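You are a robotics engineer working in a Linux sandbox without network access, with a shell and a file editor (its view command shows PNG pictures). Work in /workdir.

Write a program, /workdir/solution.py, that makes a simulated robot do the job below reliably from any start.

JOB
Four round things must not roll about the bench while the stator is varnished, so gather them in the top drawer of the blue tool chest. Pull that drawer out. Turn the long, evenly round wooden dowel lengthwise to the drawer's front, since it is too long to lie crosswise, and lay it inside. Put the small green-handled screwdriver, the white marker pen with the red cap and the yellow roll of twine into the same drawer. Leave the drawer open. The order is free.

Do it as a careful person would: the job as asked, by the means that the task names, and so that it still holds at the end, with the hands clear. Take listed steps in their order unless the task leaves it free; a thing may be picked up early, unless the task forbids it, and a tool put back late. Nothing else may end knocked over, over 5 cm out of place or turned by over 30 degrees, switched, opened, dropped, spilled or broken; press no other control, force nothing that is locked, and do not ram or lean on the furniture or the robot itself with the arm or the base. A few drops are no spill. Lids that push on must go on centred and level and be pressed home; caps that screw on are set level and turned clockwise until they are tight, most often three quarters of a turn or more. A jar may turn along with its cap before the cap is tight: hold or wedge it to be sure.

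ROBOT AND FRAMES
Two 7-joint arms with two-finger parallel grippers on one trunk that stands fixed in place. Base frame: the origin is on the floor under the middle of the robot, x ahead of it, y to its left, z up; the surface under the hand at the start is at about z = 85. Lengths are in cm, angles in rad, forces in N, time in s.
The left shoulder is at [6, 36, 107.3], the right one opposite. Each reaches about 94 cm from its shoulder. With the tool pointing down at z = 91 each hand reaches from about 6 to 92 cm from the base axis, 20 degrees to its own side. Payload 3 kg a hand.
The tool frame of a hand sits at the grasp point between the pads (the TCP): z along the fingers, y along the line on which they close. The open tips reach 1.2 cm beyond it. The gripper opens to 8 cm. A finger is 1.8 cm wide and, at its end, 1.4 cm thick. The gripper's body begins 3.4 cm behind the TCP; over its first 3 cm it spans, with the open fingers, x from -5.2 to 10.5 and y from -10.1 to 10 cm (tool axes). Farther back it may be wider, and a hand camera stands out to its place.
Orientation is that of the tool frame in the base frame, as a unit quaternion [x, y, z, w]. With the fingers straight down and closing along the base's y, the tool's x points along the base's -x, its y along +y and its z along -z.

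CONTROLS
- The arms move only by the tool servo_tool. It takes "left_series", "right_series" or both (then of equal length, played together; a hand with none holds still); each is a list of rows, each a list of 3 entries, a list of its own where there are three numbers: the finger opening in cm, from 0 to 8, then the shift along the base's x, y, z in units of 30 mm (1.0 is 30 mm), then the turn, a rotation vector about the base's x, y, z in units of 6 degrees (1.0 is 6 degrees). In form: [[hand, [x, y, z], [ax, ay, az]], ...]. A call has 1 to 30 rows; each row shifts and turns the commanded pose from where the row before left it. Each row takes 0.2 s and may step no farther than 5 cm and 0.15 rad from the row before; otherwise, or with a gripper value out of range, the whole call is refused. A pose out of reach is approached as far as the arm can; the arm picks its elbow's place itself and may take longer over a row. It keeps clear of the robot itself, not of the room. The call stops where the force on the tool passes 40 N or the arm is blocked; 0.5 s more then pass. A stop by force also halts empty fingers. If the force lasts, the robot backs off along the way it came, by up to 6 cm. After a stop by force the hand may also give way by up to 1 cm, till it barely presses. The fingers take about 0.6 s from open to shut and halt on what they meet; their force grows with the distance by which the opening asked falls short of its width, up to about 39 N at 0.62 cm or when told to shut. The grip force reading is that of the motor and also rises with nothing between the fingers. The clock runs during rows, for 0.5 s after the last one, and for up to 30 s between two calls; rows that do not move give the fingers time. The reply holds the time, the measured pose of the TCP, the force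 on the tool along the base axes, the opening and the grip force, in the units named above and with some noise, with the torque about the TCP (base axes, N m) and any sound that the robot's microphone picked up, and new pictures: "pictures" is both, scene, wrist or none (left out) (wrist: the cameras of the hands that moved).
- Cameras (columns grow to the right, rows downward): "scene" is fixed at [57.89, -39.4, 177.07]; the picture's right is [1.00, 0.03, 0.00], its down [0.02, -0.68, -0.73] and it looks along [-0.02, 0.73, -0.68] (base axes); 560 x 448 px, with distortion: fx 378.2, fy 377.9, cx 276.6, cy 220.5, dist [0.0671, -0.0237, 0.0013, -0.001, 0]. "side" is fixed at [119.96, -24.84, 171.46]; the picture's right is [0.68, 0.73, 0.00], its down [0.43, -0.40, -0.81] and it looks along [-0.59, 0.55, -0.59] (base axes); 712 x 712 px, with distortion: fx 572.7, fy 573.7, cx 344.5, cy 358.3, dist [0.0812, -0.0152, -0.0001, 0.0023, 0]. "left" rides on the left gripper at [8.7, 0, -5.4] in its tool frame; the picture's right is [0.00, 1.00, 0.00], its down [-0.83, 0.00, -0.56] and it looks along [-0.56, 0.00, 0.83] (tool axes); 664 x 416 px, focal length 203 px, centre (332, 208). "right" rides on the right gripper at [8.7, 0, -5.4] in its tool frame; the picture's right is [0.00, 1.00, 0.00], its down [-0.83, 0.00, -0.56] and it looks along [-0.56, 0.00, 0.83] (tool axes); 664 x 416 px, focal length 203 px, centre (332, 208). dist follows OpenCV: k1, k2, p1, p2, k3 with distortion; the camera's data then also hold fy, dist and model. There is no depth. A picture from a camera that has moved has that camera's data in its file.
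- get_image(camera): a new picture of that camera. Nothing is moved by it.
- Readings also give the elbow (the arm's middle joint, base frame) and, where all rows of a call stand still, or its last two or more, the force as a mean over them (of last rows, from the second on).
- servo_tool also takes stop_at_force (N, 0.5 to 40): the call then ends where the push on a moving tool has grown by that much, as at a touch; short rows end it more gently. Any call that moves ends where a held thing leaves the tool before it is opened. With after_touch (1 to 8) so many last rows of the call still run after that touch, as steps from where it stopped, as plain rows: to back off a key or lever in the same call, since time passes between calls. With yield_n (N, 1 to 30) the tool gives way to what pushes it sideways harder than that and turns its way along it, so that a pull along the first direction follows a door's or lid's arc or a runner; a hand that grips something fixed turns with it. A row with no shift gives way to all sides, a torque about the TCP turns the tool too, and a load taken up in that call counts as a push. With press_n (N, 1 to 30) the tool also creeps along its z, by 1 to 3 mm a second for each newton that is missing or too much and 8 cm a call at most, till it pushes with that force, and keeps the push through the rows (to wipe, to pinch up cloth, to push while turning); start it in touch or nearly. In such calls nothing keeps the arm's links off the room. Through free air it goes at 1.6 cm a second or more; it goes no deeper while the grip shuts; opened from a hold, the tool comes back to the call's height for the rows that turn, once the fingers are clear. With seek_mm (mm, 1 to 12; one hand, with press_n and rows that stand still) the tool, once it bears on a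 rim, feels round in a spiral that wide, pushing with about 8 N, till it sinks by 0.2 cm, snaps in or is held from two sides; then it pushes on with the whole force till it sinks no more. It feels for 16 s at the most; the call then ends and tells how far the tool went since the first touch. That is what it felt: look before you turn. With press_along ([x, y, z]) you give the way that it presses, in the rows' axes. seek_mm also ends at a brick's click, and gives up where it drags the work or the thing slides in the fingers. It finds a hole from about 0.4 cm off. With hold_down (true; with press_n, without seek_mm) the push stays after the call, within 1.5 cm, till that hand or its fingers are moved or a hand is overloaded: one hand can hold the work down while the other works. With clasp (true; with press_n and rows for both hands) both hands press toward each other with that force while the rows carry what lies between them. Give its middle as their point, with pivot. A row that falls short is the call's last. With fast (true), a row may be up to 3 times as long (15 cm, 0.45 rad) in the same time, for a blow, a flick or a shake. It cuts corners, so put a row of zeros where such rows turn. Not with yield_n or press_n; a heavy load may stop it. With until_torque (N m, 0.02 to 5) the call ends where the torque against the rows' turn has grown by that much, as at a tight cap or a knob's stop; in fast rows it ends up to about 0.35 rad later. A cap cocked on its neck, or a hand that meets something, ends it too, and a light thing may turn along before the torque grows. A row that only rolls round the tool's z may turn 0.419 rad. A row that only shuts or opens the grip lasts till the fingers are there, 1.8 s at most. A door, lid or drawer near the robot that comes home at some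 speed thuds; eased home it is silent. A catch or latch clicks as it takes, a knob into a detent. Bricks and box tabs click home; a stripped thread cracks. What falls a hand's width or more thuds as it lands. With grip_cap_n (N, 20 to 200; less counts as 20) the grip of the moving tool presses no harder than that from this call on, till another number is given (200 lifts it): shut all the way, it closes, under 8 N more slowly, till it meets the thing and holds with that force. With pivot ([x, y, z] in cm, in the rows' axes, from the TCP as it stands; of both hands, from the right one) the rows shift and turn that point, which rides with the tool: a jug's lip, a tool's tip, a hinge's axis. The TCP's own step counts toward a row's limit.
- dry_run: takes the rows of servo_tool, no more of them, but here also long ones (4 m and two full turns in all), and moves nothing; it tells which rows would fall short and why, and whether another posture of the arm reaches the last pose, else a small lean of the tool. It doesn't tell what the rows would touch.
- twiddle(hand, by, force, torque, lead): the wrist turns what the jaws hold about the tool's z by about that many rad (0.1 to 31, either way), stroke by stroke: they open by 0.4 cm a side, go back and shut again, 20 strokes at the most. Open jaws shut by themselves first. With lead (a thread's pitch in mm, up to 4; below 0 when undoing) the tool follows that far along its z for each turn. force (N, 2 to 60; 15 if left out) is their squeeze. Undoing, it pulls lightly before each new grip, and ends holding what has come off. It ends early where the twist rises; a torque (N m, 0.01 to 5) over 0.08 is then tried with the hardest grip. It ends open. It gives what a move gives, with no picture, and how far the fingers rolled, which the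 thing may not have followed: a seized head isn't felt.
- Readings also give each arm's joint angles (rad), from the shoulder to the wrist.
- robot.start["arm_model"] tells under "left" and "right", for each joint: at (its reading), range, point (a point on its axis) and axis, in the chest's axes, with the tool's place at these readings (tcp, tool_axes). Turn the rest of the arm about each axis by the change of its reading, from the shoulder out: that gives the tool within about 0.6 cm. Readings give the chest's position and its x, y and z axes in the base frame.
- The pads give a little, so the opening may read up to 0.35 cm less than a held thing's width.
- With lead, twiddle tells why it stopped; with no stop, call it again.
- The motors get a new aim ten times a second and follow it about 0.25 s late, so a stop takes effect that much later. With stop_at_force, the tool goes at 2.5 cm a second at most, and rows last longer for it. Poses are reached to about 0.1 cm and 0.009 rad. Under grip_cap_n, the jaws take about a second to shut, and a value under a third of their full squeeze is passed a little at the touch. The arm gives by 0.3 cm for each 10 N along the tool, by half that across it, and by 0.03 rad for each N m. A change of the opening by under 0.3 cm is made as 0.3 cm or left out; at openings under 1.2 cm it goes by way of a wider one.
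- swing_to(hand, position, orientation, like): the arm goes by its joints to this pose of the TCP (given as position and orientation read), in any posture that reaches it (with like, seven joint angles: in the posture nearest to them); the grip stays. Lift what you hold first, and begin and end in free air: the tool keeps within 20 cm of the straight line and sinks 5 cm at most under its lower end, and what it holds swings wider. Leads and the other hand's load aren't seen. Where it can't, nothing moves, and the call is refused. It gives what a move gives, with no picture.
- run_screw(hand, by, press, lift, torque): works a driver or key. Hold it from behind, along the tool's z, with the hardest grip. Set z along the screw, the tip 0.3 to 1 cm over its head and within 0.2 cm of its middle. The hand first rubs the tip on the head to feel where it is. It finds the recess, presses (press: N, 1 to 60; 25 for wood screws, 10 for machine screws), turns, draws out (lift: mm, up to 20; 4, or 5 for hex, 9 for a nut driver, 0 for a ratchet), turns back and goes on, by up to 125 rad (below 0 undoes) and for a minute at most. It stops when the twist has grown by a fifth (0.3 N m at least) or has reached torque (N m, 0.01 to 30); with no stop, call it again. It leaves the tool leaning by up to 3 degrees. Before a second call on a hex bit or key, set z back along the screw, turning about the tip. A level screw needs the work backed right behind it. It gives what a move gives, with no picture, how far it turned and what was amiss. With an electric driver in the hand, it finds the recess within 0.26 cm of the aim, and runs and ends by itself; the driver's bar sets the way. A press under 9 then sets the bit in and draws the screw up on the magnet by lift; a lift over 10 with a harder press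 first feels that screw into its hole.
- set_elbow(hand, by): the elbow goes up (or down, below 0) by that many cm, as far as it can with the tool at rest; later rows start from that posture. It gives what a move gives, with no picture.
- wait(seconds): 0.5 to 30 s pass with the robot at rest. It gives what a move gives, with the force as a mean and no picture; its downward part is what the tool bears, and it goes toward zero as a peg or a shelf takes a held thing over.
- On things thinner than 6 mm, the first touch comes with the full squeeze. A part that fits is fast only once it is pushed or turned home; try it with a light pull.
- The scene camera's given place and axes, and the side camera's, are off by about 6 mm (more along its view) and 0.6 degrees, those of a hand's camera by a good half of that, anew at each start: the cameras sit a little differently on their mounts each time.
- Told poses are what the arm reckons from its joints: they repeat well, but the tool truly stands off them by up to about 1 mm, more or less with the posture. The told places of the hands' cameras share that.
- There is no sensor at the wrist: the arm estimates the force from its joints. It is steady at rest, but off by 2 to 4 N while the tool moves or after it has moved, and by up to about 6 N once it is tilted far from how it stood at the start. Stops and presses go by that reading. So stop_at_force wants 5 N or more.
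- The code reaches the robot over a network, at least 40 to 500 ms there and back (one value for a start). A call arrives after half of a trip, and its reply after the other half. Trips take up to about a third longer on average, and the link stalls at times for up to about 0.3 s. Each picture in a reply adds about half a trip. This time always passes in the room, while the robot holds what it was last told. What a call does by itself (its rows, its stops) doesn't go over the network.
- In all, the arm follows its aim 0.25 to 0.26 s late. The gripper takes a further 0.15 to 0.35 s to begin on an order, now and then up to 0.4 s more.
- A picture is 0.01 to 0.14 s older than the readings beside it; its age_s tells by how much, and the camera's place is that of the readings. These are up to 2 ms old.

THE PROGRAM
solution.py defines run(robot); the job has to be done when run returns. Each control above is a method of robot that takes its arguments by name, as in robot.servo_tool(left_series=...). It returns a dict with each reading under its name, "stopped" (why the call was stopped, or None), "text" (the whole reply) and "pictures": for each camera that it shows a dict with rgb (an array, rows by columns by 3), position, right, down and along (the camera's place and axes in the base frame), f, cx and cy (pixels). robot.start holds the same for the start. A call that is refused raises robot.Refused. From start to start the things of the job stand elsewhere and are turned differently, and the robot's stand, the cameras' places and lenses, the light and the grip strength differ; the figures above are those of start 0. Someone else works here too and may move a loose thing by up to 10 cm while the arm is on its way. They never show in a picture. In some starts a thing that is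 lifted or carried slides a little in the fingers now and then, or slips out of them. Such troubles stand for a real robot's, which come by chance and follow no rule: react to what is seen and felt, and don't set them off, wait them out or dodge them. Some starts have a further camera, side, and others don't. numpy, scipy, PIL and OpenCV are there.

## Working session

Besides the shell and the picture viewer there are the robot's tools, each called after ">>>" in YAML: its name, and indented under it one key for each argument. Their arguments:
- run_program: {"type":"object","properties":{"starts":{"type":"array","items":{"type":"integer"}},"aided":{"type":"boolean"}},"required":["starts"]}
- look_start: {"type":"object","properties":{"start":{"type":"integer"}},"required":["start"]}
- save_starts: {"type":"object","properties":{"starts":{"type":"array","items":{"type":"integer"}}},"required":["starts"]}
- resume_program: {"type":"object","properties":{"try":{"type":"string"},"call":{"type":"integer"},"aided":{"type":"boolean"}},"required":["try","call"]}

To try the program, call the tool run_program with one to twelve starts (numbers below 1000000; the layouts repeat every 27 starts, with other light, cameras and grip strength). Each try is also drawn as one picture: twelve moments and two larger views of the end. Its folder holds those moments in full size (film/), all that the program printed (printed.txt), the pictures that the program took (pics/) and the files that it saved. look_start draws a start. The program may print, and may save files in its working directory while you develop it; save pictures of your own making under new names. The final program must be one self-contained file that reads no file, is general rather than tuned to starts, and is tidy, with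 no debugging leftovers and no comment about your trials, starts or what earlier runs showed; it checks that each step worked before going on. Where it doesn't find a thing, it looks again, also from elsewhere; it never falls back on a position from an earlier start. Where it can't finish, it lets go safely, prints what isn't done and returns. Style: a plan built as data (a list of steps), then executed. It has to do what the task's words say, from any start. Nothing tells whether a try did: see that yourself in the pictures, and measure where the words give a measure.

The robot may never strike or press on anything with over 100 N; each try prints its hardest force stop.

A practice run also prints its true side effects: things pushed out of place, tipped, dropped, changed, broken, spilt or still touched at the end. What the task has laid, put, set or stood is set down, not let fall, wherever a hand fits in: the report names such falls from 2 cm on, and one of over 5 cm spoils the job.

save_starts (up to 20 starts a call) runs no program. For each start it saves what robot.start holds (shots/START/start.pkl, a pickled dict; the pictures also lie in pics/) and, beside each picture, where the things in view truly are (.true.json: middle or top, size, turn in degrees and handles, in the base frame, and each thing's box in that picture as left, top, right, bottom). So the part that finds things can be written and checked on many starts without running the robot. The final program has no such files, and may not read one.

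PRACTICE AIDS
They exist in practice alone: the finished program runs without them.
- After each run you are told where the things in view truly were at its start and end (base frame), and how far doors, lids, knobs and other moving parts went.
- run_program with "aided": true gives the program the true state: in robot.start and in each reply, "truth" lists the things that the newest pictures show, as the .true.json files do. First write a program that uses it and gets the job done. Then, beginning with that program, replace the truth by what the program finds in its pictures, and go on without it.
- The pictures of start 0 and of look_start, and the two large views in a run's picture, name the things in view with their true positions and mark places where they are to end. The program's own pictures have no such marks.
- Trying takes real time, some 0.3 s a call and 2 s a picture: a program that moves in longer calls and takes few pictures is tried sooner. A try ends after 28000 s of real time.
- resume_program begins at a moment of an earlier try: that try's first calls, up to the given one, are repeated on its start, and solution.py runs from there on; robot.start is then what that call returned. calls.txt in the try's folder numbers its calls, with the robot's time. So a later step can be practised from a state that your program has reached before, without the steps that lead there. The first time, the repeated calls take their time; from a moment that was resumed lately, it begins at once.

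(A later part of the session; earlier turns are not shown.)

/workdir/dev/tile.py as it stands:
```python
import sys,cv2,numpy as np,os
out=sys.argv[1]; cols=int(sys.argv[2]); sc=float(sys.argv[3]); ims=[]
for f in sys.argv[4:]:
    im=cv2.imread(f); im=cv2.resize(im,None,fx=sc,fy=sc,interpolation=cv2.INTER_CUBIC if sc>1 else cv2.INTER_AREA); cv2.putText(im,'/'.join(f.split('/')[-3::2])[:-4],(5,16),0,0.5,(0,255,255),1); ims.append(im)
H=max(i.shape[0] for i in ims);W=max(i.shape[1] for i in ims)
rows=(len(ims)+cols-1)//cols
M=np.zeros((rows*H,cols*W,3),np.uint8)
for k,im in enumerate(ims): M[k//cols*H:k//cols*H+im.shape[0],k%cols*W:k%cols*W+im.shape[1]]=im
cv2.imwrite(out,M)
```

```bash
cd /workdir/dev && cat p9_debug.py build.sh lg.sh pk.sh clean.py; ls ../runs
```

```text
# ---- debug
import time as _time, pickle as _pickle, traceback as _tb, json as _json
np.set_printoptions(precision=2, suppress=True, linewidth=200)
_LOG = open("log.txt", "w")
_NAMES = {DOWEL: 'wooden dowel', TWINE: 'lacing twine roll', MARKER: 'marker pen', SCREWDRIVER: 'small screwdriver'}
_T = {}
_N = [0]; _K = [0]; _P = {}
_JOB = [None]
def _log(*a):
    print(*a, file=_LOG); _LOG.flush()
def _truth(o):
    tr = o.get('truth') if isinstance(o, dict) else None
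    if tr:
        for t in (tr['things'] if isinstance(tr, dict) else tr): _T[t['name']] = t
def _err(th):
    s = '%s %s yaw%.0f f%.2f' % (th.kind.name[:6], th.middle, np.degrees(bearing(th.axis)), th.fit)
    t = _T.get(_NAMES[th.kind])
    if t:
        a = np.radians(t['yaw'] + (90 if th.kind is TWINE else 0)); d = heading(a); e = th.middle - t['centre']
        da = np.degrees(bearing(th.axis) - a); p = 180 if th.kind.two_ended else 360; da = (da + p / 2) % p - p / 2
        s += ' err(%.1f %.1f %.1f %.0f)' % (e @ d, e @ np.cross(UP, d), e[2], da)
    return s
def _fmt(v):
    if isinstance(v, Thing): return _err(v)
    if isinstance(v, Chest):
        s = 'chest %s %.2f drawn %.2f f%.2f' % (v.origin, np.degrees(v.angle), v.drawn, v.fit)
        if 'h0' in _T: s += ' err %s' % (v.local(_T['h0']) - [3.4, 0, 24.2])
        return s
    if isinstance(v, Grasp): return 'Grasp(t%.1f way%d p%.0f r%.0f k%.0f play%.1f run%.0f)' % (v.along, v.way, *np.degrees([v.pitch, v.roll, v.skew]), v.play, v.run_up)
    if isinstance(v, Pose):
        c = _JOB[0].chest if _JOB[0] else None
        return 'P%s%s z%s x%.0f' % (v.position, c.local(v.position) if c else '', v.axes[:, 2], np.degrees(bearing(v.axes[:, 0])))
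    if isinstance(v, Kind): return v.name
    if isinstance(v, (tuple, list)): return '(' + ', '.join(_fmt(x) for x in v) + ')'
    return str(v)
class _Proxy:
    def __init__(s, r): s._r = r; s.start = r.start; s.Refused = r.Refused; _truth(r.start); d = _T.get('top tool chest drawer'); (d and _T.update(h0=np.array(d['handles'][0])))
    def __getattr__(s, n):
        f = getattr(s._r, n)
        def g(**kw):
            o = f(**kw); _N[0] += 1; _truth(o)
            if n == 'servo_tool' and 'left_series' in kw:
                c = _JOB[0].chest if _JOB[0] else None; p = np.array(o['left_position'])
                _log('  #%d t%.0f n%d %s p%s%s F%s gap%.2f/%.0f q%s %s' % (_N[0], o['time_s'], len(kw['left_series']), {k[:5]: v for k, v in kw.items() if k != 'left_series'} or '', p, c.local(p) if c else '', np.round(o['left_contact_force'], 0), o['left_finger_gap'], o['left_grip_force'], np.round(o['left_joint angles'], 1), (o['stopped'] or '').replace('the force on the tool changed by as much as was asked', 'TOUCH')[:110]), *[v for k, v in o.items() if 'reach' in k], *[l for l in o['text'].split('\n') if 'sound' in l.lower() or 'heard' in l.lower()])
            elif n == 'get_image':
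                if kw['camera'] == 'left': _K[0] += 1
                j = _JOB[0]; h = j.held if j else None; t = _T.get(_NAMES[h.kind]) if h else None
                _log('  #%d pic k%d' % (_N[0], _K[0]))
                if t: _log('  TRUE inhand k%d' % _K[0], (np.array(t['centre']) - j.arm.pose.position) @ j.arm.pose.axes, {k: v for k, v in t.items() if k not in ('name', 'centre', 'box', 'size', 'handles', 'kind')})
                for nm, t in _T.items():
                    if nm in _NAMES.values():
                        if nm in _P and np.linalg.norm(np.array(t['centre']) - _P[nm]) > 0.45 and not (h and _NAMES[h.kind] == nm): _log('  TRUE moved', nm, _P[nm], '->', np.array(t['centre']), t['yaw'])
                        _P[nm] = np.array(t['centre'])
            elif n != 'servo_tool': _log('  #%d' % _N[0], n, {k: v for k, v in o.items() if k in ('text', 'stopped')} if n != 'dry_run' else o)
            return o
        return g
def _trace(owner, name, result=True):
    f = getattr(owner, name) if owner else globals()[name]
    def g(*a, **k):
        t = _time.process_time()
        if owner is Job: _JOB[0] = a[0]; _log('>', name, _fmt([x for x in a[1:] if isinstance(x, (Kind, Pose, Thing))]))
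        try: r = f(*a, **k)
        except Trouble as e: _log('! %s: %s' % (name, e)); raise
        if result: _log('<', name, _fmt(r), '[%.1fs]' % (_time.process_time() - t))
        return r
    setattr(owner, name, g) if owner else globals().__setitem__(name, g)
for _n in ('calibrate', 'find_chest', 'measure_chest', 'measure_drawer', 'find_thing'): _trace(None, _n)
for _n in [n for n in vars(Job) if callable(getattr(Job, n)) and not n.startswith('_') and n not in ('planner',) and not n.startswith('is_')]: _trace(Job, _n, False)
for _n in ('grasp', 'bench_path'): _trace(Planner, _n)
_rf = refine
def refine(thing, views, moves, *a, **k):
    import sys
    r = _rf(thing, views, moves, *a, **k)
    fr = sys._getframe(1); names = [fr.f_code.co_name, fr.f_back.f_code.co_name]
    if 'find_thing' not in names and '<listcomp>' not in names: _log('< refine', names, _fmt(r), 'moved %.2f' % r.offset_from(thing), ('inhand %s %s <- %s %s' % (_JOB[0].arm.pose.take(r).middle, _JOB[0].arm.pose.take(r).axis, _JOB[0].held.middle, _JOB[0].held.axis)) if _JOB[0].held else '')
    return r
_dp = Planner.drawer_paths
def _drawer_paths(self, held, *a, **k):
    t = _time.process_time()
    for c, p in _dp(self, held, *a, **k):
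        th = p[0].carry(held)
        _log('  place cost %.2f at %s ang %.0f n%d [%.1fs]' % (c, self.chest.local(th.middle), np.degrees(wrap(bearing(th.axis) - self.chest.angle)), len(p), _time.process_time() - t)); yield c, p
    _log('  no more places [%.1fs]' % (_time.process_time() - t))
Planner.drawer_paths = _drawer_paths
_run = run
def run(robot):
    try: _run(_Proxy(robot))
    except Exception:
        _log(_tb.format_exc()); print('CRASH')
    j = _JOB[0]
    if j is not None and j.relief is not None:
        cv2.imwrite('relief.png', cv2.applyColorMap(np.uint8(np.sqrt(j.relief.heights / 32) * 255), cv2.COLORMAP_TURBO))
        np.savez_compressed('state.npz', heights=j.relief.heights, err=j.arm.mounting_error, origin=j.chest.origin, angle=j.chest.angle)
#!/bin/bash
cd /workdir/dev
cat p0_head.py p1_view.py p2_find.py p3_arm.py p4_plan.py p5_job.py > clean.py
if [ "$1" = final ]; then cp clean.py ../solution.py; else cat clean.py p9_debug.py > ../solution.py; fi
python -m pyflakes clean.py 2>/dev/null; python -c "import ast;ast.parse(open('/workdir/solution.py').read())"; wc -l clean.py
#!/bin/bash
# key lines of a log
grep -v '^  #\|^> look_at_chest\|^> sight\|^> pick\|^> lay\|^> inspect\|^> look_at_load\|place cost\|f0.[01][0-9] err' /workdir/runs/$1/log.txt | sed "s/\['refine_lying', //; s/'\]//; s/ \[[0-9.]*s\]$//" | cut -c1-${2:-170}
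#!/bin/bash
# pk.sh run cols scale k1 k2 ... : tile the k-th left pictures
run=$1; cols=$2; sc=$3; shift 3; F=($(ls /workdir/runs/$run/pics/*_left.png)); L=""
for k in "$@"; do L="$L ${F[$k]}"; done; python /workdir/dev/tile.py /workdir/view/a.png $cols $sc $L
"""Gather the dowel, the screwdriver, the marker and the twine in the top drawer of the tool chest.

The left arm does the work and its hand camera does the seeing; the right arm is parked aside.
Lengths are in cm, forces in N, and everything is in the base frame unless it says otherwise.
"""
import copy
import heapq
from dataclasses import dataclass, replace
from functools import lru_cache, partial
from itertools import product
from typing import Callable

import cv2
import numpy as np
from scipy import ndimage, optimize
from scipy.spatial.transform import Rotation

UP = np.array([0.0, 0.0, 1.0])
BENCH_Z = 85.0
CARRY_Z = BENCH_Z + 35.0
CAMERA_IN_TOOL = np.array([8.7, 0.0, -5.4])
TOOL_IN_CAMERA = np.array([[0, 1, 0], [-0.828, 0, -0.561], [-0.561, 0, 0.828]])
WIDE_OPEN = 8.0


class Trouble(Exception):
    """A step did not work out."""


# ---------------------------------------------------------------- geometry

def unit(v):
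    v = np.asarray(v, float)
    return v / np.linalg.norm(v)


def heading(angle):
    return np.array([np.cos(angle), np.sin(angle), 0.0])


def bearing(v):
    return float(np.arctan2(v[1], v[0]))


def wrap(angle):
    return (angle + np.pi) % (2 * np.pi) - np.pi


def turn(axis, angle):
    return cv2.Rodrigues(np.asarray(axis, float) * angle)[0]


def turn_between(a, b):
    """The rotation vector that takes frame a to frame b."""
    return Rotation.from_matrix(b @ a.T).as_rotvec()


def frame(z, x):
    z = unit(z)
    x = unit(x - z * (x @ z))
    return np.column_stack([x, np.cross(z, x), z])


def pointing_down(camera_side, lean=0.0):
    """Fingers down with the camera toward camera_side, the fingertips leaning that way by lean."""
    return frame(-UP * np.cos(lean) + camera_side * np.sin(lean), camera_side)


def at_height(p, z):
    return np.array([p[0], p[1], z])


@dataclass(frozen=True, eq=False)
class Pose:
    """A place and orientation of the tool."""
    position: np.ndarray
    axes: np.ndarray

    def shifted(self, shift):
        return Pose(self.position + shift, self.axes)

    def at_height(self, z):
        return Pose(at_height(self.position, z), self.axes)

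    def backed(self, distance):
        return self.shifted(-distance * self.axes[:, 2])

    def turned(self, rotation, about):
        return Pose(about + rotation @ (self.position - about), rotation @ self.axes)

    def world(self, points):
        return self.position + points @ self.axes.T

    def carry(self, held):
        """A thing given in tool axes, in the base frame."""
        return held.moved(self.position, self.axes)

    def take(self, thing):
        """A thing given in the base frame, in tool axes."""
        return thing.moved(-self.position @ self.axes, self.axes.T)

    def near(self, other, distance, angle):
        return (np.linalg.norm(self.position - other.position) < distance
                and np.linalg.norm(turn_between(self.axes, other.axes)) < angle)


def box_points(box, step):
    """Points on the faces of a box given as (low, high) for each of its three axes."""
    axes = [np.linspace(lo, hi, max(2, int(np.ceil((hi - lo) / step)) + 1)) for lo, hi in box]
    points = np.array(list(product(*axes)))
    return points[np.isclose(points[:, :, None], np.array(box)).any(axis=(1, 2))]


def box_distance(points, box):
    beyond = [np.maximum(lo - points[..., i], points[..., i] - hi) for i, (lo, hi) in enumerate(box)]
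    return np.sqrt(sum(np.maximum(d, 0) ** 2 for d in beyond)) + np.minimum(np.max(beyond, axis=0), 0)


# ---------------------------------------------------------------- the hand's shape, in tool axes

FINGERTIP = 1.2
PALM = 3.4
HAND_BOXES = [
    ((-2.1, 2.1), (-10.2, 10.2), (-6.0, -PALM)),
    ((-3.0, 3.0), (-10.2, 10.2), (-11.0, -6.0)),
    ((-5.4, -3.0), (-1.8, 1.8), (-7.8, -4.2)),
    ((7.3, 11.3), (-1.8, 1.8), (-8.0, -4.5)),
    ((3.0, 7.3), (-1.8, 1.8), (-9.5, -6.5)),
    ((-3.0, 3.0), (-9.8, 9.8), (-15.5, -11.0)),
]


def finger_boxes(gap):
    boxes = []
    for width, inner, outer, depth in ((0.9, 0.0, 1.45, (-0.7, FINGERTIP)), (1.0, 0.3, 1.8, (-1.7, -0.7)),
                                       (1.1, 0.6, 2.1, (-2.9, -1.7)), (1.1, 0.8, 2.6, (-PALM, -2.9))):
        boxes.append(((-width, width), (gap / 2 + inner, gap / 2 + outer), depth))
        boxes.append(((-width, width), (-gap / 2 - outer, -gap / 2 - inner), depth))
    return boxes


BODY_POINTS = np.vstack([box_points(box, 1.1) for box in HAND_BOXES])


@lru_cache(maxsize=None)
def finger_points(gap):
    return np.vstack([box_points(box, 0.7) for box in finger_boxes(gap)])


# ---------------------------------------------------------------- pictures

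# Hue (degrees), chroma and log brightness of a colour, each as the limits (none, full, full, none).
COLOURS = {
    "wood": ((42, 52, 68, 75), (0.11, 0.22, 0.45, 0.6), (-1.9, -1.4, 0.2, 0.5)),
    "yellow": ((62, 71, 102, 115), (0.1, 0.22, 0.7, 0.9), (-1.2, -0.6, 2, 3)),
    "green": ((120, 135, 190, 205), (0.08, 0.22, 8, 9), None),
    "red": ((-30, -18, 20, 32), (0.15, 0.45, 8, 9), None),
    "white": (None, (-2, -1, 0.16, 0.25), (-0.15, 0.2, 2, 3)),
    "blue": ((200, 212, 255, 268), (0.15, 0.4, 8, 9), None),
    "dark": (None, (-2, -1, 0.2, 0.35), (-9, -8, -0.55, -0.25)),
    "metal": (None, (-2, -1, 0.16, 0.25), (-0.7, -0.3, 2, 3)),
}


class Grid:
    """A level grid of cells; rows run along its first axis."""

    def __init__(self, middle, half_size, cell, angle=0.0):
        self.middle = at_height(middle, 0.0)
        self.cell = cell
        self.axes = np.array([heading(angle), heading(angle + np.pi / 2)])
        self.shape = tuple(int(2 * h / cell) + 1 for h in half_size)
        self.half = (np.array(self.shape) - 1) / 2

    def point(self, index, z):
        return self.middle + (np.asarray(index) - self.half) * self.cell @ self.axes + z * UP

    def index(self, points):
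        return (points - self.middle) @ self.axes.T / self.cell + self.half

    def points(self, z):
        return self.point(np.moveaxis(np.indices(self.shape), 0, -1), z)


class View:
    """A picture with its camera. gap is the finger opening if the camera rides on a hand."""

    def __init__(self, picture, gap=None, mounting_error=np.zeros(6)):
        self.picture, self.gap = picture, gap
        self.rgb = np.asarray(picture["rgb"], np.uint8)
        self.told_position = np.array(picture["position"], float)
        told_axes = np.column_stack([picture[k] for k in ("right", "down", "along")])
        self.told_axes = Rotation.from_matrix(told_axes).as_matrix()
        self.remount(mounting_error)
        self.focal = np.array([picture["f"], picture.get("fy", picture["f"])], float)
        self.centre = np.array([picture["cx"], picture["cy"]], float)
        self.lens = np.array(picture.get("dist", np.zeros(5)), float)
        self.open_view = np.ones(self.rgb.shape[:2], np.uint8)
        if gap is not None:
            self.mask_hand()
        self.features, self.likenesses = None, {}

    def mask_hand(self):
        tool_axes = self.told_axes @ TOOL_IN_CAMERA
        tool = Pose(self.told_position - tool_axes @ CAMERA_IN_TOOL, tool_axes)
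        for box in finger_boxes(self.gap) + [((-1.6, 1.6), (-14, 14), (-6, -PALM - 0.5))]:
            self.mask(tool.world(np.array(list(product(*[(lo - 0.25, hi + 0.25) for lo, hi in box])))))

    def mask(self, points):
        """Leave out what a convex body with these points hides."""
        pixels = self.project(points[(points - self.position) @ self.axes[:, 2] > 1])
        if len(pixels):
            cv2.fillConvexPoly(self.open_view, cv2.convexHull(pixels.astype(np.int32)), 0)

    def past(self, chest):
        """The view without the part that the chest hides."""
        view = copy.copy(self)
        view.open_view = self.open_view.copy()
        for box in chest.boxes():
            view.mask(chest.origin + box_points(box, 4.0) @ chest.axes.T)
        return view

    def balanced(self):
        """The picture scaled so that its large, nearly grey areas are grey and of brightness 1."""
< truncated lines 332-1174 >
...0.0):
        """Yield (cost, path from the drawer's floor upward) for the ways to lay the held thing in the drawer."""
        kind, chest, spot = held.kind, self.chest, SPOTS[held.kind]
        opening = round(2 * kind.radius + RELEASE_PLAY, 1)
        reserved = [lying_in_drawer(thing.kind, chest, SPOTS[thing.kind].behind, SPOTS[thing.kind].along,
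                                    np.pi / (2 if SPOTS[thing.kind].lengthwise else 1))
                    for thing in self.others if thing.middle[2] < chest.floor_z]

        def path_for(behind, along, angle, roll):
            thing = lying_in_drawer(kind, chest, behind, along, angle)
            return self.way_in(self.laying_pose(held, thing.middle, thing.axis, roll), held)

        def path_cost(path, distance):
            clearance = self.clearance(path[:1], opening, held, distance)
            if clearance >= LEAST_CLEARANCE:
                poses = self.arm.between(path[1:-1], 1.5, 0.1) + path[-1:]
                clearance = min(clearance, self.clearance(poses, opening - RELEASE_PLAY, held, distance))
            if path[0].world(finger_points(opening))[:, 2].min() < chest.floor_z - 0.3:
                return None
            return tightness(clearance, 1.0, 8)

        @lru_cache(maxsize=None)
        def cost_in_empty_drawer(behind, angle, roll):
            return path_cost(path_for(behind, 0.0, angle, roll), self.chest_distance)

        @lru_cache(maxsize=None)
        def cost_of_room(behind, along, angle):
            skin = lying_in_drawer(kind, chest, behind, along, angle).skin()
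            if any(thing.distance(skin).min() < LEAST_CLEARANCE for thing in self.others):
                return None
            return sum(4 * np.clip(0.7 - thing.distance(skin).min(), 0, 1) for thing in reserved)

        def cost_among_contents(place):
            path = path_for(*place)
            strain = self.strain(path)
            cost = None if strain is None else path_cost(path, self.distance)
            return None if cost is None else strain + cost - cost_in_empty_drawer(place[0], *place[2:])

        candidates = []
        for angle, roll in product(np.radians(range(0, 360, 10)), (0.0, -0.17, 0.17) if kind is TWINE else (0.0,)):
            askew = np.arcsin(abs(np.cos(angle) if spot.lengthwise else np.sin(angle)))
            if not spot.lengthwise or askew < 0.2:
                deep, wide = kind.half_length * np.abs(heading(angle)[:2])
                depths, places = spot.behind + np.arange(-16, 16, 0.4), spot.along + np.arange(-35, 35, 0.7)
                for behind, along in product(depths[(depths > deep + 0.4) & (depths < Chest.INNER_DEPTH - deep - 0.4)],
                                             places[np.abs(places) < Chest.INNER_HALF_WIDTH - wide - 1.4]):
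                    cost = 0.3 * abs(behind - spot.behind) + 0.25 * abs(along - spot.along)
                    candidates.append((cost + (12 if spot.lengthwise else 3) * askew + 5 * abs(roll),
                                       (behind, along, angle, roll)))
        for cost, place in cheapest(candidates, lambda place: cost_in_empty_drawer(place[0], *place[2:]),
                                    lambda place: cost_of_room(*place[:3]), cost_among_contents, limit=limit):
            yield cost, path_for(*place)

    def bench_path(self, held, found_at):
        """The path from a free place of the bench upward, for laying the thing where it is easy to take anew."""
        kind = held.kind
        easy = Grasp(kind.best_grip, -1, 0.0, 0.0, 0.0, 3.0, 7.0)
        opening = easy.opening(kind)

        def path_for(thing):
            return self.way_up(self.laying_pose(held, thing.middle, thing.axis), held, 7.0)

        def cost(thing):
            path = path_for(thing)
            costs = [self.strain(path), self.strain([easy.pose(thing, BENCH_Z)]),
                     self.grasp_cost(thing, easy, BENCH_Z)]
            if None not in costs:
                costs.append(tightness(self.clearance(self.arm.between(path, 4.0, 0.2), opening, held), 4.0, 9))
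            return None if None in costs else sum(costs)

        candidates = []
        for share, along, angle in product(np.arange(0.1, 0.8, 0.1), (-24, -8, 8, 24), np.radians(range(0, 360, 20))):
            middle = at_height(found_at + share * (self.chest.world(0, along, 0) - found_at), BENCH_Z + kind.radius)
            candidates.append((abs(share - 0.35), Thing(kind, middle, heading(angle))))
        for _, thing in cheapest(candidates, cost):
            return path_for(thing)
        raise Trouble(f"there is no free place to put the {kind.name} down")


# ---------------------------------------------------------------- the job

# Where the hand stands to survey the bench (x, y), and which way its camera looks (degrees).
SURVEY = [(44, 44, 45), (42, 33, 15), (40, 22, 0), (41, 11, 0), (38, 0, -10), (39, -10, -20), (36, -20, -30),
          (45, -17, -35), (52, -8, -60), (57, 3, -90), (60, 14, -135), (60, 26, -170), (56, 36, -150)]
SURVEY_Z = BENCH_Z + 39.0
RIGHT_ARM_PARKED = np.array([20.0, -58.0, 138.0])
BENCH_AREA = Grid((60, 15), (42, 65), 0.4)
CLEAR_FIT = 0.5


class Job:
    """The robot, what it has seen so far, and the actions that the plan is made of."""

    def __init__(self, robot):
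        self.robot = robot
        self.arm, self.idle_arm = Arm(robot, "left"), Arm(robot, "right")
        self.relief = self.chest = self.held = self.taken_from = None
        self.chest_measured = False
        self.on_bench, self.in_drawer = {}, {}
        self.way_out, self.bad_poses = [], []

    def planner(self, kind):
        others = [thing for things in (self.on_bench, self.in_drawer) for thing in things.values()
                  if thing.kind is not kind]
        return Planner(self.arm, self.chest, self.relief, others, self.bad_poses)

    # ---- looking

    def survey(self):
        """Look over the whole bench for its relief, the chest and the things that are not yet in the drawer."""
        arm = self.arm
        views = [arm.look_from(Pose(np.array([x, y, SURVEY_Z]), pointing_down(-heading(np.radians(degrees)))))
                 for x, y, degrees in SURVEY]
        if not self.chest_measured:
            arm.mounting_error = calibrate(views)
            views = [View(view.picture, view.gap, arm.mounting_error) for view in views]
            fixed = [View(self.robot.get_image(camera=name)["pictures"][name])
                     for name in self.robot.start["pictures"] if name in ("scene", "side")]
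            self.chest = find_chest(fixed + views, np.mean([view.position for view in views], axis=0))
        views = [view.past(self.chest) for view in views]
        relief = Relief(views)
        relief.leave_out(self.chest, 4.0)
        for kind in SPOTS:
            if kind not in self.in_drawer:
                self.on_bench[kind] = thing = find_thing(kind, views, BENCH_AREA, BENCH_Z)
                if thing.fit > CLEAR_FIT:
                    relief.leave_out(thing, 1.2 + 0.5 * kind.radius)
        self.relief = relief

    def look_at_chest(self, spots):
        """Views down onto the chest from spots given in its own axes."""
        return [self.arm.look_from(Pose(self.chest.world(*spot), pointing_down(self.chest.out))) for spot in spots]

    def measure(self):
        chest = measure_chest(self.chest, self.look_at_chest([(22, -4, 42), (14, -16, 46), (12, 2, 42)]))
        if chest.fit < 0.35:
            self.relief = None
            raise Trouble("the tool chest was not seen clearly")
        self.chest, self.chest_measured = chest, True

    def inspect_drawer(self):
        """See how far the drawer is out and what lies in it."""
        views = self.look_at_chest([(9, -13, 40), (9, 1, 39)])
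        drawn = measure_drawer(self.chest, views).drawn
        if abs(drawn - self.chest.drawn) > 1:
            self.chest = replace(self.chest, drawn=min(drawn, Chest.TRAVEL))
        chest = self.chest
        floor = Grid(chest.world(chest.front_wall - 9, 0, 0), (9, Chest.INNER_HALF_WIDTH), 0.3, chest.angle)
        sightings = [find_thing(kind, views, floor, chest.floor_z) for kind in SPOTS]
        self.in_drawer = {thing.kind: thing for thing in sightings if thing.fit > CLEAR_FIT and chest.holds(thing)}
        for kind in self.in_drawer:
            self.on_bench.pop(kind, None)

    def sight_near(self, kind, place):
        """The thing as seen from above that place, from one side or another; None if it is not there."""
        toward_shoulder = unit(at_height(self.arm.shoulder - place, 0))
        for side, back in ((toward_shoulder, 4), (self.chest.out, 10)):
            view = self.arm.look_from(Pose(at_height(place + back * side, CARRY_Z), pointing_down(side)))
            thing = find_thing(kind, [view.past(self.chest)], Grid(place, (18, 18), 0.3), BENCH_Z)
            if thing.fit > CLEAR_FIT:
                self.on_bench[kind] = thing
                return thing
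        return None

    def sight(self, kind):
        thing = kind in self.on_bench and self.sight_near(kind, self.on_bench[kind].middle)
        if not thing:
            self.survey()
            thing = self.sight_near(kind, self.on_bench[kind].middle)
        if not thing:
            raise Trouble(f"the {kind.name} was not found")
        return thing

    # ---- acting

    def park(self):
        self.idle_arm.move(Pose(RIGHT_ARM_PARKED, self.idle_arm.pose.axes))

    def leave(self):
        """Go back up into free air along the way that was noted on coming."""
        while self.way_out:
            self.arm.move(self.way_out[0], step=2.0)
            self.way_out.pop(0)

    def open_drawer(self):
        arm, chest = self.arm, self.chest
        on_pull = Pose(chest.world(chest.drawn + Chest.PULL_REACH - 0.5, 0, Chest.PULL_TOP - Chest.PULL_HEIGHT / 2),
                       frame(-chest.out, -chest.side))
        turning = arm.within_reach(on_pull.backed(Chest.TRAVEL - chest.drawn + 6).at_height(CARRY_Z + 3), 20)
        upright = Pose(turning.position, pointing_down(-chest.side))
        arm.opening = Chest.PULL_HEIGHT + 1.7
        arm.move(upright, turning, on_pull.backed(9), on_pull.backed(4))
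        self.way_out = [on_pull.backed(9), turning, upright]
        if arm.feel(on_pull, force=8):
            self.chest_measured = False
            raise Trouble("the fingers met something in front of the pull")
        start = arm.pose
        arm.grip(0)
        gripped = abs(arm.gap - Chest.PULL_HEIGHT) < 0.6
        if gripped and arm.play(arm.rows([start.backed(Chest.TRAVEL - chest.drawn - 0.8)], 0.5, 0.1),
                                stop_at_force=25, yield_n=8):
            arm.feel(arm.pose.backed(2.0), force=8, step=0.15)
        pulled = (arm.pose.position - start.position) @ chest.out
        self.chest = replace(chest, drawn=min(Chest.TRAVEL, chest.drawn + pulled))
        arm.grip(Chest.PULL_HEIGHT + 1.7)
        self.way_out = [arm.pose.backed(5), turning, upright]
        self.leave()
        self.inspect_drawer()

    def pick(self, kind):
        """Take the thing up. True if it is held so that it can go straight into the drawer."""
        arm, thing = self.arm, self.sight(kind)
        planner = self.planner(kind)
        grasp, direct = planner.grasp(thing, BENCH_Z)
        path, _ = planner.grasp_path(thing, grasp, BENCH_Z)
        arm.opening = grasp.opening(kind)
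        arm.move(path[-1])
        self.way_out = path[2:]
        if arm.feel(*path[-2:0:-1], force=12, step=1.0):
            self.bad_poses.append(path[0])
            raise Trouble(f"the hand met something on its way to the {kind.name}")
        seen = refine_lying(thing, [arm.look()])
        if seen.fit < 0.4 or seen.offset_from(thing) > 1.3:
            raise Trouble(f"the {kind.name} has moved")
        seen = replace(seen, middle=seen.at(0.6 * (thing.middle - seen.middle) @ seen.axis))
        path, _ = planner.grasp_path(seen, grasp, BENCH_Z)
        self.way_out = path[1:]
        if arm.feel(path[0].backed(5), path[0]):
            if not arm.pose.near(path[0], 0.6, 0.1):
                self.bad_poses.append(path[0])
                raise Trouble(f"the fingers met something beside the {kind.name}")
            arm.move(arm.pose.shifted(0.2 * UP))
        held = grasp.held(seen, arm.pose)
        arm.grip(0)
        if abs(arm.gap - 2 * kind.radius_at(grasp.along)) > 0.7:
            arm.grip(grasp.opening(kind))
            raise Trouble(f"the fingers missed the {kind.name}")
        self.held, self.taken_from = held, seen.middle
        self.look_at_load()
        self.leave()
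        self.look_at_load()
        return direct

    def look_at_load(self):
        arm = self.arm
        thing, none = arm.pose.carry(self.held), np.zeros(3)
        refine(thing, [arm.look()], [(0.6 * thing.axis, none), (none, 0.06 * arm.pose.axes[:, 1])])

    def lay(self, path):
        """Follow the path down till the held thing lies on its floor, let go and rise."""
        arm, width = self.arm, 2 * self.held.kind.radius
        arm.move(path[-1], step=2.5)
        self.way_out = path[2:]
        if arm.feel(*path[-2:0:-1], path[0].shifted(0.7 * UP), force=8):
            self.bad_poses.append(path[0])
            raise Trouble(f"the {self.held.kind.name} met something on its way down")
        arm.feel(path[0].shifted(-0.8 * UP), force=5, step=0.12)
        self.look_at_load()
        arm.grip(width + RELEASE_PLAY)
        self.held = None
        self.way_out = [arm.pose.shifted(4 * UP), arm.pose.at_height(CARRY_Z)]
        self.leave()

    def stow(self, kind):
        for _ in range(3):
            if self.held or self.pick(kind):
                break
            path = self.planner(kind).bench_path(self.held, self.taken_from)
            self.on_bench[kind] = path[0].carry(self.held)
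            self.lay(path)
        _, path = next(self.planner(kind).drawer_paths(self.held))
        self.arm.move(path[-1], step=2.5)
        self.look_at_load()
        self.lay(path)
        self.inspect_drawer()

    def recover(self):
        if self.held and self.arm.gap < 0.2:
            self.on_bench[self.held.kind] = replace(self.held, middle=at_height(self.arm.pose.position, BENCH_Z))
            self.held = None
            self.leave()
            self.inspect_drawer()
        self.leave()


def run(robot):
    job = Job(robot)
    job.park()
    job.survey()
    job.measure()
    job.open_drawer()
    for kind in SPOTS:
        for _ in range(4):
            try:
                if kind not in job.in_drawer:
                    job.stow(kind)
            except Trouble as trouble:
                print(trouble)
                job.recover()
003_start0
004_start0
005_start101
005_start13
005_start21
005_start24
005_start4
005_start49
005_start7
005_start74
006_start0
006_start13
006_start21
006_start7
007_start21
008_start10
008_start15
008_start17
008_start2
008_start21
008_start24
008_start4
008_start7
```

```bash
cd /workdir/dev && grep -n -A14 '> pick (roll' ../runs/008_start7/log.txt | head -40 | cut -c1-230; echo; grep -B3 '! pick: the fingers missed' ../runs/008_start*/log.txt | grep 'gap' | cut -c1-200 | head -20
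```

```text
236:> pick (roll of twine)
237-> sight (roll of twine)
238-> sight_near (roll of twine)
239-  #123 t326 n9  p[ 57.78  27.76 119.98][34.6  11.16 34.98] F[-1.  1.  1.] gap8.00/0 q[-0.7 -0.2  0.8  1.9  0.1  1.4 -0.1] 
240-  #124 pic k40
241-< find_thing roll o [62.03 26.96 87.75] yaw-26 f0.69 err(0.1 0.1 0.0 -0) [0.4s]
242-  place cost 4.83 at [ 6.61 -5.6  24.75] ang -180 n3 [6.8s]
243-  place cost 5.07 at [ 7.41 -5.6  24.75] ang -180 n3 [6.8s]
244-  place cost 1.84 at [ 5.01 -5.6  24.75] ang -180 n3 [1.2s]
245-< grasp (Grasp(t-1.0 way-1 p0 r0 k0 play3.0 run7), True) [15.2s]
246-  #125 t344 n3  p[ 60.63  26.63 120.1 ][34.09 14.18 35.1 ] F[-2.  0. -0.] gap8.00/0 q[-0.7 -0.   0.9  1.8  0.   1.4 -0.3] 
247-  #126 t355 n27 {'stop_': 12} p[61.12 27.41 94.9 ][33.17 14.19  9.9 ] F[-1. -0.  0.] gap8.00/0 q[-0.7  0.3  0.8  2.2 -0.3  0.8 -0.1] 
248-  #127 pic k41
249-< refine ['refine_lying', 'pick'] roll o [62.31 26.69 87.75] yaw-27 f0.73 err(0.5 -0.0 0.0 -1) moved 0.43 
250-  #128 t360 n18 {'stop_': 6.0} p[61.22 27.22 88.14][33.28 14.38  3.14] F[-2.  1.  0.] gap8.00/0 q[-0.6  0.4  0.7  2.2 -0.4  0.7 -0. ] 
--
262:> pick (roll of twine)
263-> sight (roll of twine)
264-> sight_near (roll of twine)
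265-  #135 t372 n3  p[ 58.11  27.58 120.01][34.58 11.53 35.01] F[-0.  1. -0.] gap8.00/0 q[-0.8 -0.2  0.9  1.9  0.1  1.4 -0.1] 
266-  #136 pic k42
267-  TRUE moved lacing twine roll [61.9 26.9 87.7] -> [62.5 28.1 87.7] -118.0
268-< find_thing roll o [62.42 28.06 87.75] yaw-28 f0.70 err(-0.1 -0.1 0.0 -0) [0.3s]
269-  place cost 4.83 at [ 6.61 -5.6  24.75] ang -180 n3 [6.1s]
270-  place cost 5.07 at [ 7.41 -5.6  24.75] ang -180 n3 [6.6s]
271-  place cost 1.84 at [ 5.01 -5.6  24.75] ang -180 n3 [1.2s]
272-< grasp (Grasp(t-1.0 way-1 p0 r0 k0 play3.0 run7), True) [14.3s]
273-  #137 t389 n3  p[ 60.47  26.86 120.06][33.97 13.92 35.06] F[-2. -0. -0.] gap8.00/0 q[-0.7 -0.   0.9  1.8  0.   1.4 -0.4] 
274-  #138 t400 n29 {'stop_': 12} p[61.5  28.52 95.03][32.02 13.94 10.03] F[-1. -1. -0.] gap8.00/0 q[-0.7  0.3  0.8  2.2 -0.3  0.8 -0.2] 
275-  #139 pic k43
276-< refine ['refine_lying', 'pick'] roll o [62.84 27.9  87.75] yaw-29 f0.73 err(0.4 -0.0 0.0 -1) moved 0.46 
--
289:> pick (roll of twine)
290-> sight (roll of twine)
291-> sight_near (roll of twine)
292-  #147 t419 n3  p[ 58.47  28.57 119.96][33.55 11.33 34.96] F[ 0. -0. -0.] gap8.00/0 q[-0.8 -0.2  0.9  1.9  0.1  1.4 -0.1] 
293-  #148 pic k44
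294-  TRUE moved lacing twine roll [62.5 28.1 87.7] -> [61.9 26.9 87.7] -119.0
295-< find_thing roll o [62.02 26.95 87.75] yaw-27 f0.69 err(0.1 0.1 0.0 2) [0.3s]
296-  place cost 4.83 at [ 6.61 -5.6  24.75] ang -180 n3 [6.2s]

../runs/008_start17/log.txt-  #107 t242 n18 {'stop_': 6.0} p[65.39 27.63 88.18][33.36 13.53  3.18] F[1. 1. 2.] gap8.00/0 q[-1.   1.1  1.3  1.9 -1.2  1.2  0.3] 
../runs/008_start17/log.txt-  #108 t244 n3  p[65.39 27.66 88.2 ][33.34 13.51  3.2 ] F[1. 0. 1.] gap4.73/22 q[-1.   1.1  1.3  1.9 -1.2  1.2  0.3] 
../runs/008_start17/log.txt-  #109 t245 n3  p[65.39 27.66 88.2 ][33.34 13.51  3.2 ] F[ 1. -0.  1.] gap8.00/0 q[-1.   1.1  1.3  1.9 -1.2  1.2  0.3] 
../runs/008_start17/log.txt-  #119 t271 n18 {'stop_': 6.0} p[65.34 27.55 88.19][33.46 13.53  3.19] F[-0. -0.  0.] gap8.00/0 q[-1.   1.1  1.3  1.9 -1.2  1.2  0.3] 
../runs/008_start17/log.txt-  #120 t273 n3  p[65.34 27.56 88.19][33.45 13.52  3.19] F[-0. -1.  0.] gap4.75/22 q[-1.   1.1  1.3  1.9 -1.2  1.2  0.3] 
../runs/008_start17/log.txt-  #121 t275 n3  p[65.34 27.56 88.19][33.45 13.52  3.19] F[-0. -0.  0.] gap8.00/0 q[-1.   1.1  1.3  1.9 -1.2  1.2  0.3] 
../runs/008_start17/log.txt-  #131 t302 n19 {'stop_': 6.0} p[65.66 27.24 88.11][33.56 13.96  3.11] F[1. 0. 0.] gap8.00/0 q[-1.1  1.1  1.3  2.1 -1.4  0.9  0.4] 
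../runs/008_start17/log.txt-  #132 t304 n3  p[65.66 27.26 88.08][33.54 13.95  3.08] F[1. 1. 1.] gap4.75/22 q[-1.1  1.1  1.3  2.1 -1.4  0.9  0.4] 
../runs/008_start17/log.txt-  #133 t305 n3  p[65.66 27.26 88.08][33.54 13.95  3.08] F[1. 1. 1.] gap8.00/0 q[-1.1  1.1  1.3  2.1 -1.4  0.9  0.4] 
../runs/008_start17/log.txt-  #143 t332 n19 {'stop_': 6.0} p[65.51 27.24 88.06][33.63 13.83  3.06] F[1. 0. 2.] gap8.00/0 q[-1.1  1.1  1.3  2.1 -1.4  0.9  0.5] 
../runs/008_start17/log.txt-  #144 t334 n3  p[65.53 27.26 88.06][33.61 13.84  3.06] F[1. 1. 2.] gap4.75/22 q[-1.1  1.1  1.3  2.1 -1.4  0.9  0.5] 
../runs/008_start17/log.txt-  #145 t336 n3  p[65.53 27.26 88.06][33.61 13.84  3.06] F[1. 1. 2.] gap8.00/0 q[-1.1  1.1  1.3  2.1 -1.4  0.9  0.5] 
../runs/008_start2/log.txt-  #107 t258 n18 {'stop_': 6.0} p[66.3  27.19 88.13][33.38 14.6   3.13] F[-1. -1.  1.] gap7.99/0 q[-0.9  1.   1.2  1.9 -1.1  1.1  0.3] 
../runs/008_start2/log.txt-  #108 t260 n3  p[66.29 27.21 88.15][33.37 14.59  3.15] F[-1. -2.  1.] gap4.62/31 q[-0.9  1.   1.2  1.9 -1.1  1.1  0.3] 
../runs/008_start2/log.txt-  #109 t261 n3  p[66.29 27.21 88.15][33.37 14.59  3.15] F[-1. -1.  1.] gap8.01/0 q[-0.9  1.   1.2  1.9 -1.1  1.1  0.3] 
../runs/008_start2/log.txt-  #119 t298 n18 {'stop_': 6.0} p[66.28 27.2  88.07][33.38 14.58  3.07] F[-0. -1. -0.] gap8.01/0 q[-0.9  1.   1.2  1.9 -1.1  1.1  0.3] 
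../runs/008_start2/log.txt-  #120 t301 n3  p[66.27 27.2  88.11][33.38 14.57  3.11] F[-1. -1. -0.] gap4.67/30 q[-0.9  1.   1.2  1.9 -1.1  1.1  0.3] 
../runs/008_start2/log.txt-  #121 t302 n3  p[66.28 27.21 88.1 ][33.37 14.58  3.1 ] F[-1. -1. -0.] gap7.97/0 q[-0.9  1.   1.2  1.9 -1.1  1.1  0.3] 
../runs/008_start2/log.txt-  #131 t342 n19 {'stop_': 6.0} p[66.86 28.21 88.12][32.21 14.55  3.12] F[-0. -1.  1.] gap7.97/0 q[-0.9  1.   1.2  1.9 -1.1  1.1  0.3] 
../runs/008_start2/log.txt-  #132 t344 n3  p[66.88 28.22 88.17][32.2  14.56  3.17] F[-1. -0.  4.] gap4.66/27 q[-0.9  1.   1.2  1.9 -1.1  1.1  0.3] 
```

```bash
cd /workdir/dev && grep -n 'TRUE moved' ../runs/008_start*/log.txt | cut -c1-200
```

```text
../runs/008_start17/log.txt:125:  TRUE moved small screwdriver [ 54.3  67.  108. ] -> [ 54.7  66.7 108. ] 58.0
../runs/008_start17/log.txt:300:  TRUE moved small screwdriver [ 54.7  66.7 108. ] -> [ 55.1  67.5 108. ] 58.0
../runs/008_start17/log.txt:301:  TRUE moved marker pen [ 57.1  62.6 107.9] -> [ 57.5  63.3 107.9] -122.0
../runs/008_start17/log.txt:308:  TRUE moved small screwdriver [ 55.1  67.5 108. ] -> [ 55.5  68.1 108. ] 58.0
../runs/008_start17/log.txt:309:  TRUE moved marker pen [ 57.5  63.3 107.9] -> [ 57.9  63.9 107.9] -122.0
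../runs/008_start17/log.txt:342:  TRUE moved wooden dowel [ 71.   50.6 108.6] -> [ 70.7  50.2 108.3] 147.0
../runs/008_start2/log.txt:263:  TRUE moved lacing twine roll [66.9 26.9 87.7] -> [67.5 28.1 87.7] -116.0
../runs/008_start2/log.txt:316:  TRUE moved lacing twine roll [67.5 28.  87.7] -> [66.9 26.8 87.7] -117.0
../runs/008_start2/log.txt:327:  TRUE moved small screwdriver [ 54.5  67.6 108. ] -> [ 55.   68.3 108. ] 60.0
../runs/008_start2/log.txt:328:  TRUE moved marker pen [ 57.1  62.7 107.9] -> [ 57.6  63.4 107.9] -121.0
../runs/008_start2/log.txt:336:  TRUE moved small screwdriver [ 55.   68.3 108. ] -> [ 55.3  68.8 108. ] 60.0
../runs/008_start2/log.txt:337:  TRUE moved marker pen [ 57.6  63.4 107.9] -> [ 57.8  63.9 107.9] -121.0
../runs/008_start21/log.txt:188:  TRUE moved marker pen [56.7 10.8 85.9] -> [49.7  7.1 85.9] 80.0
../runs/008_start24/log.txt:135:  TRUE moved small screwdriver [ 63.8  57.1 108. ] -> [ 64.3  56.9 108. ] 68.0
../runs/008_start24/log.txt:294:  TRUE moved lacing twine roll [76.9 16.8 87.7] -> [77.5 17.8 87.7] -115.0
../runs/008_start7/log.txt:267:  TRUE moved lacing twine roll [61.9 26.9 87.7] -> [62.5 28.1 87.7] -118.0
../runs/008_start7/log.txt:294:  TRUE moved lacing twine roll [62.5 28.1 87.7] -> [61.9 26.9 87.7] -119.0
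../runs/008_start7/log.txt:321:  TRUE moved lacing twine roll [61.9 26.9 87.7] -> [62.6 28.1 87.7] -119.0
../runs/008_start7/log.txt:348:  TRUE moved lacing twine roll [62.6 28.1 87.7] -> [61.9 26.9 87.7] -120.0
../runs/008_start7/log.txt:366:  TRUE moved lacing twine roll [61.9 26.9 87.7] -> [65.7 26.9 87.7] -99.0
```

```bash
cd /workdir/dev && sed -n 272,345p ../runs/008_start17/log.txt | cut -c1-230
```

```text
  #141 t328 n28 {'stop_': 12} p[63.58 28.09 94.78][33.91 11.74  9.78] F[ 1.  1. -1.] gap8.00/0 q[-1.2  1.   1.5  2.2 -1.3  1.   0.4] 
  #142 pic k42
< refine ['refine_lying', 'pick'] roll o [67.87 25.96 87.75] yaw154 f0.66 err(1.0 -0.1 0.0 1) moved 0.92 
  #143 t332 n19 {'stop_': 6.0} p[65.51 27.24 88.06][33.63 13.83  3.06] F[1. 0. 2.] gap8.00/0 q[-1.1  1.1  1.3  2.1 -1.4  0.9  0.5] 
  #144 t334 n3  p[65.53 27.26 88.06][33.61 13.84  3.06] F[1. 1. 2.] gap4.75/22 q[-1.1  1.1  1.3  2.1 -1.4  0.9  0.5] 
  #145 t336 n3  p[65.53 27.26 88.06][33.61 13.84  3.06] F[1. 1. 2.] gap8.00/0 q[-1.1  1.1  1.3  2.1 -1.4  0.9  0.5] 
! pick: the fingers missed the roll of twine
! stow: the fingers missed the roll of twine
> recover ()
> leave ()
  #146 t338 n4  p[63.87 27.87 94.76][33.95 12.1   9.76] F[0. 0. 0.] gap8.00/0 q[-1.2  1.   1.5  2.2 -1.3  1.   0.4] 
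  #147 t338 n1  p[63.87 27.88 94.85][33.94 12.1   9.85] F[ 0.  0. -0.] gap8.00/0 q[-1.2  1.   1.5  2.2 -1.3  1.   0.4] 
  #148 t340 n8  p[ 63.92  27.9  109.99][33.9  12.13 24.99] F[0. 0. 1.] gap8.00/0 q[-1.3  1.   1.8  2.  -1.   1.2  0.3] 
  #149 t342 n6  p[ 63.81  27.86 120.01][33.99 12.06 35.01] F[-1.  1. -0.] gap8.00/0 q[-1.3  0.9  1.9  1.8 -0.9  1.4  0.2] 
> stow (wooden dowel)
> pick (wooden dowel)
> sight (wooden dowel)
> sight_near (wooden dowel)
  #150 t344 n5  p[ 59.27  31.96 120.02][32.84  6.05 35.02] F[ 0. -1.  1.] gap8.00/0 q[-1.4  0.8  1.9  1.8 -0.7  1.6  0.5] 
  #151 pic k43
< find_thing wooden [63.14 31.5  86.38] yaw58 f0.77 err(-0.0 0.1 0.1 0) [0.4s]
  place cost 1.59 at [10.9   3.   23.38] ang 90 n3 [0.2s]
  place cost 0.71 at [10.9   6.5  23.38] ang -90 n3 [0.1s]
< grasp (Grasp(t3.5 way1 p0 r-12 k0 play1.6 run7), True) [1.7s]
  #152 t350 n17  p[ 59.82  29.09 119.92][35.01  8.01 34.92] F[0. 1. 0.] gap4.39/0 q[-1.2  1.2  2.1  1.9 -1.1  1.7 -1.3] 
  #153 t362 n30 {'stop_': 12} p[61.26 31.4  94.05][32.29  8.04  9.05] F[0. 0. 1.] gap4.39/0 q[-1.3  1.4  1.6  2.2 -1.5  1.3 -1.2] 
  #154 t365 n5 {'stop_': 12} p[63.67 35.34 94.1 ][27.67  8.05  9.1 ] F[-0. -0.  1.] gap4.39/0 q[-1.4  1.4  1.6  2.1 -1.5  1.3 -1.3] 
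  #155 pic k44
  TRUE moved small screwdriver [ 54.7  66.7 108. ] -> [ 55.1  67.5 108. ] 58.0
  TRUE moved marker pen [ 57.1  62.6 107.9] -> [ 57.5  63.3 107.9] -122.0
< refine ['refine_lying', 'pick'] wooden [63.22 31.55 86.38] yaw58 f0.61 err(0.1 0.0 0.1 0) moved 0.10 
  #156 t369 n19 {'stop_': 6.0} p[64.89 34.61 87.06][27.66  9.47  2.06] F[0. 1. 0.] gap4.39/0 q[-1.3  1.4  1.5  2.1 -1.5  1.2 -1.3] 
  #157 t371 n3  p[64.86 34.57 87.05][27.71  9.47  2.05] F[1. 1. 0.] gap2.86/23 q[-1.3  1.4  1.5  2.1 -1.5  1.2 -1.3] 
> look_at_load ()
  #158 pic k45
  TRUE inhand k45 [-3.44  0.1   0.78] {'yaw': 58.0, 'tilt': 16, 'foot_top_z': [84.6, 88.0]}
  TRUE moved small screwdriver [ 55.1  67.5 108. ] -> [ 55.5  68.1 108. ] 58.0
  TRUE moved marker pen [ 57.5  63.3 107.9] -> [ 57.9  63.9 107.9] -122.0
< refine ['look_at_load', 'g'] wooden [62.75 30.75 86.37] yaw59 f0.40 err(-0.9 0.1 0.1 1) moved 0.85 inhand [-4.36  0.04  0.69] [ 1.   -0.   -0.01] <- [-3.53  0.04  0.69] [ 1. -0.  0.]
> leave ()
  #159 t373 n4  p[63.66 35.3  93.92][27.71  8.06  8.92] F[ 0.  1. -1.] gap2.86/23 q[-1.4  1.3  1.6  2.1 -1.4  1.3 -1.4] 
  #160 t374 n4  p[59.87 29.05 94.04][35.02  8.07  9.04] F[0. 1. 0.] gap2.86/23 q[-1.3  1.3  1.6  2.2 -1.4  1.3 -1.2] 
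  #161 t377 n8  p[ 59.85  29.13 109.93][34.96  8.01 24.93] F[ 0. -1. -1.] gap2.86/22 q[-1.3  1.2  1.9  2.1 -1.2  1.5 -1.3] 
  #162 t378 n6  p[ 59.9   29.16 120.02][34.91  8.04 35.02] F[1. 1. 0.] gap2.86/23 q[-1.3  1.1  2.1  1.9 -1.   1.6 -1.3] 
> look_at_load ()
  #163 pic k46
  TRUE inhand k46 [-3.5   0.01  0.73] {'yaw': 58.0, 'tilt': 16, 'foot_top_z': [117.5, 121.0]}
< refine ['look_at_load', 'g'] wooden [ 58.14  25.97 119.35] yaw58 f0.65 err(-0.1 -0.0 0.0 -0) moved 0.49 inhand [-3.63  0.04  0.69] [ 1.   -0.    0.04] <- [-3.53  0.04  0.69] [ 1. -0.  0.]
  place cost 0.56 at [10.9   6.5  23.38] ang -90 n3 [0.1s]
  #164 t383 n21  p[ 68.09  52.18 120.06][10.98  3.08 35.06] F[-0. -0. -2.] gap2.86/23 q[-1.2  0.9  1.7  1.3 -0.9  1.8 -0.3] 
> look_at_load ()
  #165 pic k47
  TRUE inhand k47 [-3.41 -0.01  0.77] {'yaw': 149.0, 'tilt': 29, 'foot_top_z': [117.3, 121.3]}
< refine ['look_at_load', 'g'] wooden [ 71.13  50.38 119.38] yaw149 f0.80 err(-0.1 -0.0 0.1 -0) moved 0.23 inhand [-3.53  0.04  0.69] [ 1.   -0.   -0.01] <- [-3.53  0.04  0.69] [ 1. -0.  0.]
> lay ()
  #166 t384 n1  p[ 68.01  52.34 119.99][10.89  2.93 34.99] F[ 0. -0. -2.] gap2.86/23 q[-1.2  0.9  1.6  1.3 -0.9  1.8 -0.3] 
  #167 t390 n27 {'stop_': 8} p[ 68.06  52.34 109.93][10.86  2.97 24.93] F[-1.  0. -1.] gap2.86/23 q[-1.3  1.   1.6  1.6 -1.   1.6 -0.3] 
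  #168 t392 n14 {'stop_': 5} p[ 68.06  52.39 109.41][10.82  2.94 24.41] F[ 0.  1. -0.] gap2.86/23 q[-1.3  1.   1.6  1.6 -1.   1.6 -0.3] stopped in row 6 (left hand): TOUCH; the commanded pose now lies on the row's line, as far alo
> look_at_load ()
  #169 pic k48
  TRUE inhand k48 [-3.45 -0.01  0.79] {'yaw': 149.0, 'tilt': 28, 'foot_top_z': [106.7, 110.6]}
< refine ['look_at_load', 'g'] wooden [ 70.97  50.67 108.7 ] yaw149 f0.67 err(0.1 -0.0 0.1 -0) moved 0.77 inhand [-3.38  0.04  0.69] [ 1.   -0.   -0.06] <- [-3.53  0.04  0.69] [ 1. -0.  0.]
  #170 t394 n3  p[ 67.98  52.32 109.53][10.92  2.91 24.53] F[ 0.  0. -1.] gap3.56/0 q[-1.3  1.   1.6  1.6 -1.   1.6 -0.3] 
> leave ()
  #171 t395 n3  p[ 67.99  52.33 113.51][10.91  2.91 28.51] F[ 1.  0. -1.] gap3.56/0 q[-1.3  0.9  1.6  1.5 -0.9  1.7 -0.3] 
  #172 t396 n4  p[ 68.02  52.34 119.87][10.88  2.93 34.87] F[-0.  1.  0.] gap3.56/0 q[-1.2  0.9  1.6  1.3 -0.9  1.8 -0.3] 
> inspect_drawer ()
> look_at_chest ()
  #173 t399 n12  p[ 55.49  62.17 125.13][  9.   -12.88  40.13] F[-0.  0.  0.] gap7.98/0 q[-1.8  0.6  1.8  1.6 -0.6  1.7  1. ] 
  #174 pic k49
  TRUE moved wooden dowel [ 71.   50.6 108.6] -> [ 70.7  50.2 108.3] 147.0
  #175 t401 n4  p[ 67.26  54.9  123.93][ 9.09  0.95 38.93] F[-1. -0. -0.] gap7.98/0 q[-1.2  0.7  1.4  1.2 -0.7  1.8  1.1] 
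  #176 pic k50
< measure_drawer chest [71.17 63.16 85.  ] 238.69 drawn 16.55 f0.54 err [-0.04  0.56  0.  ] [0.1s]
```

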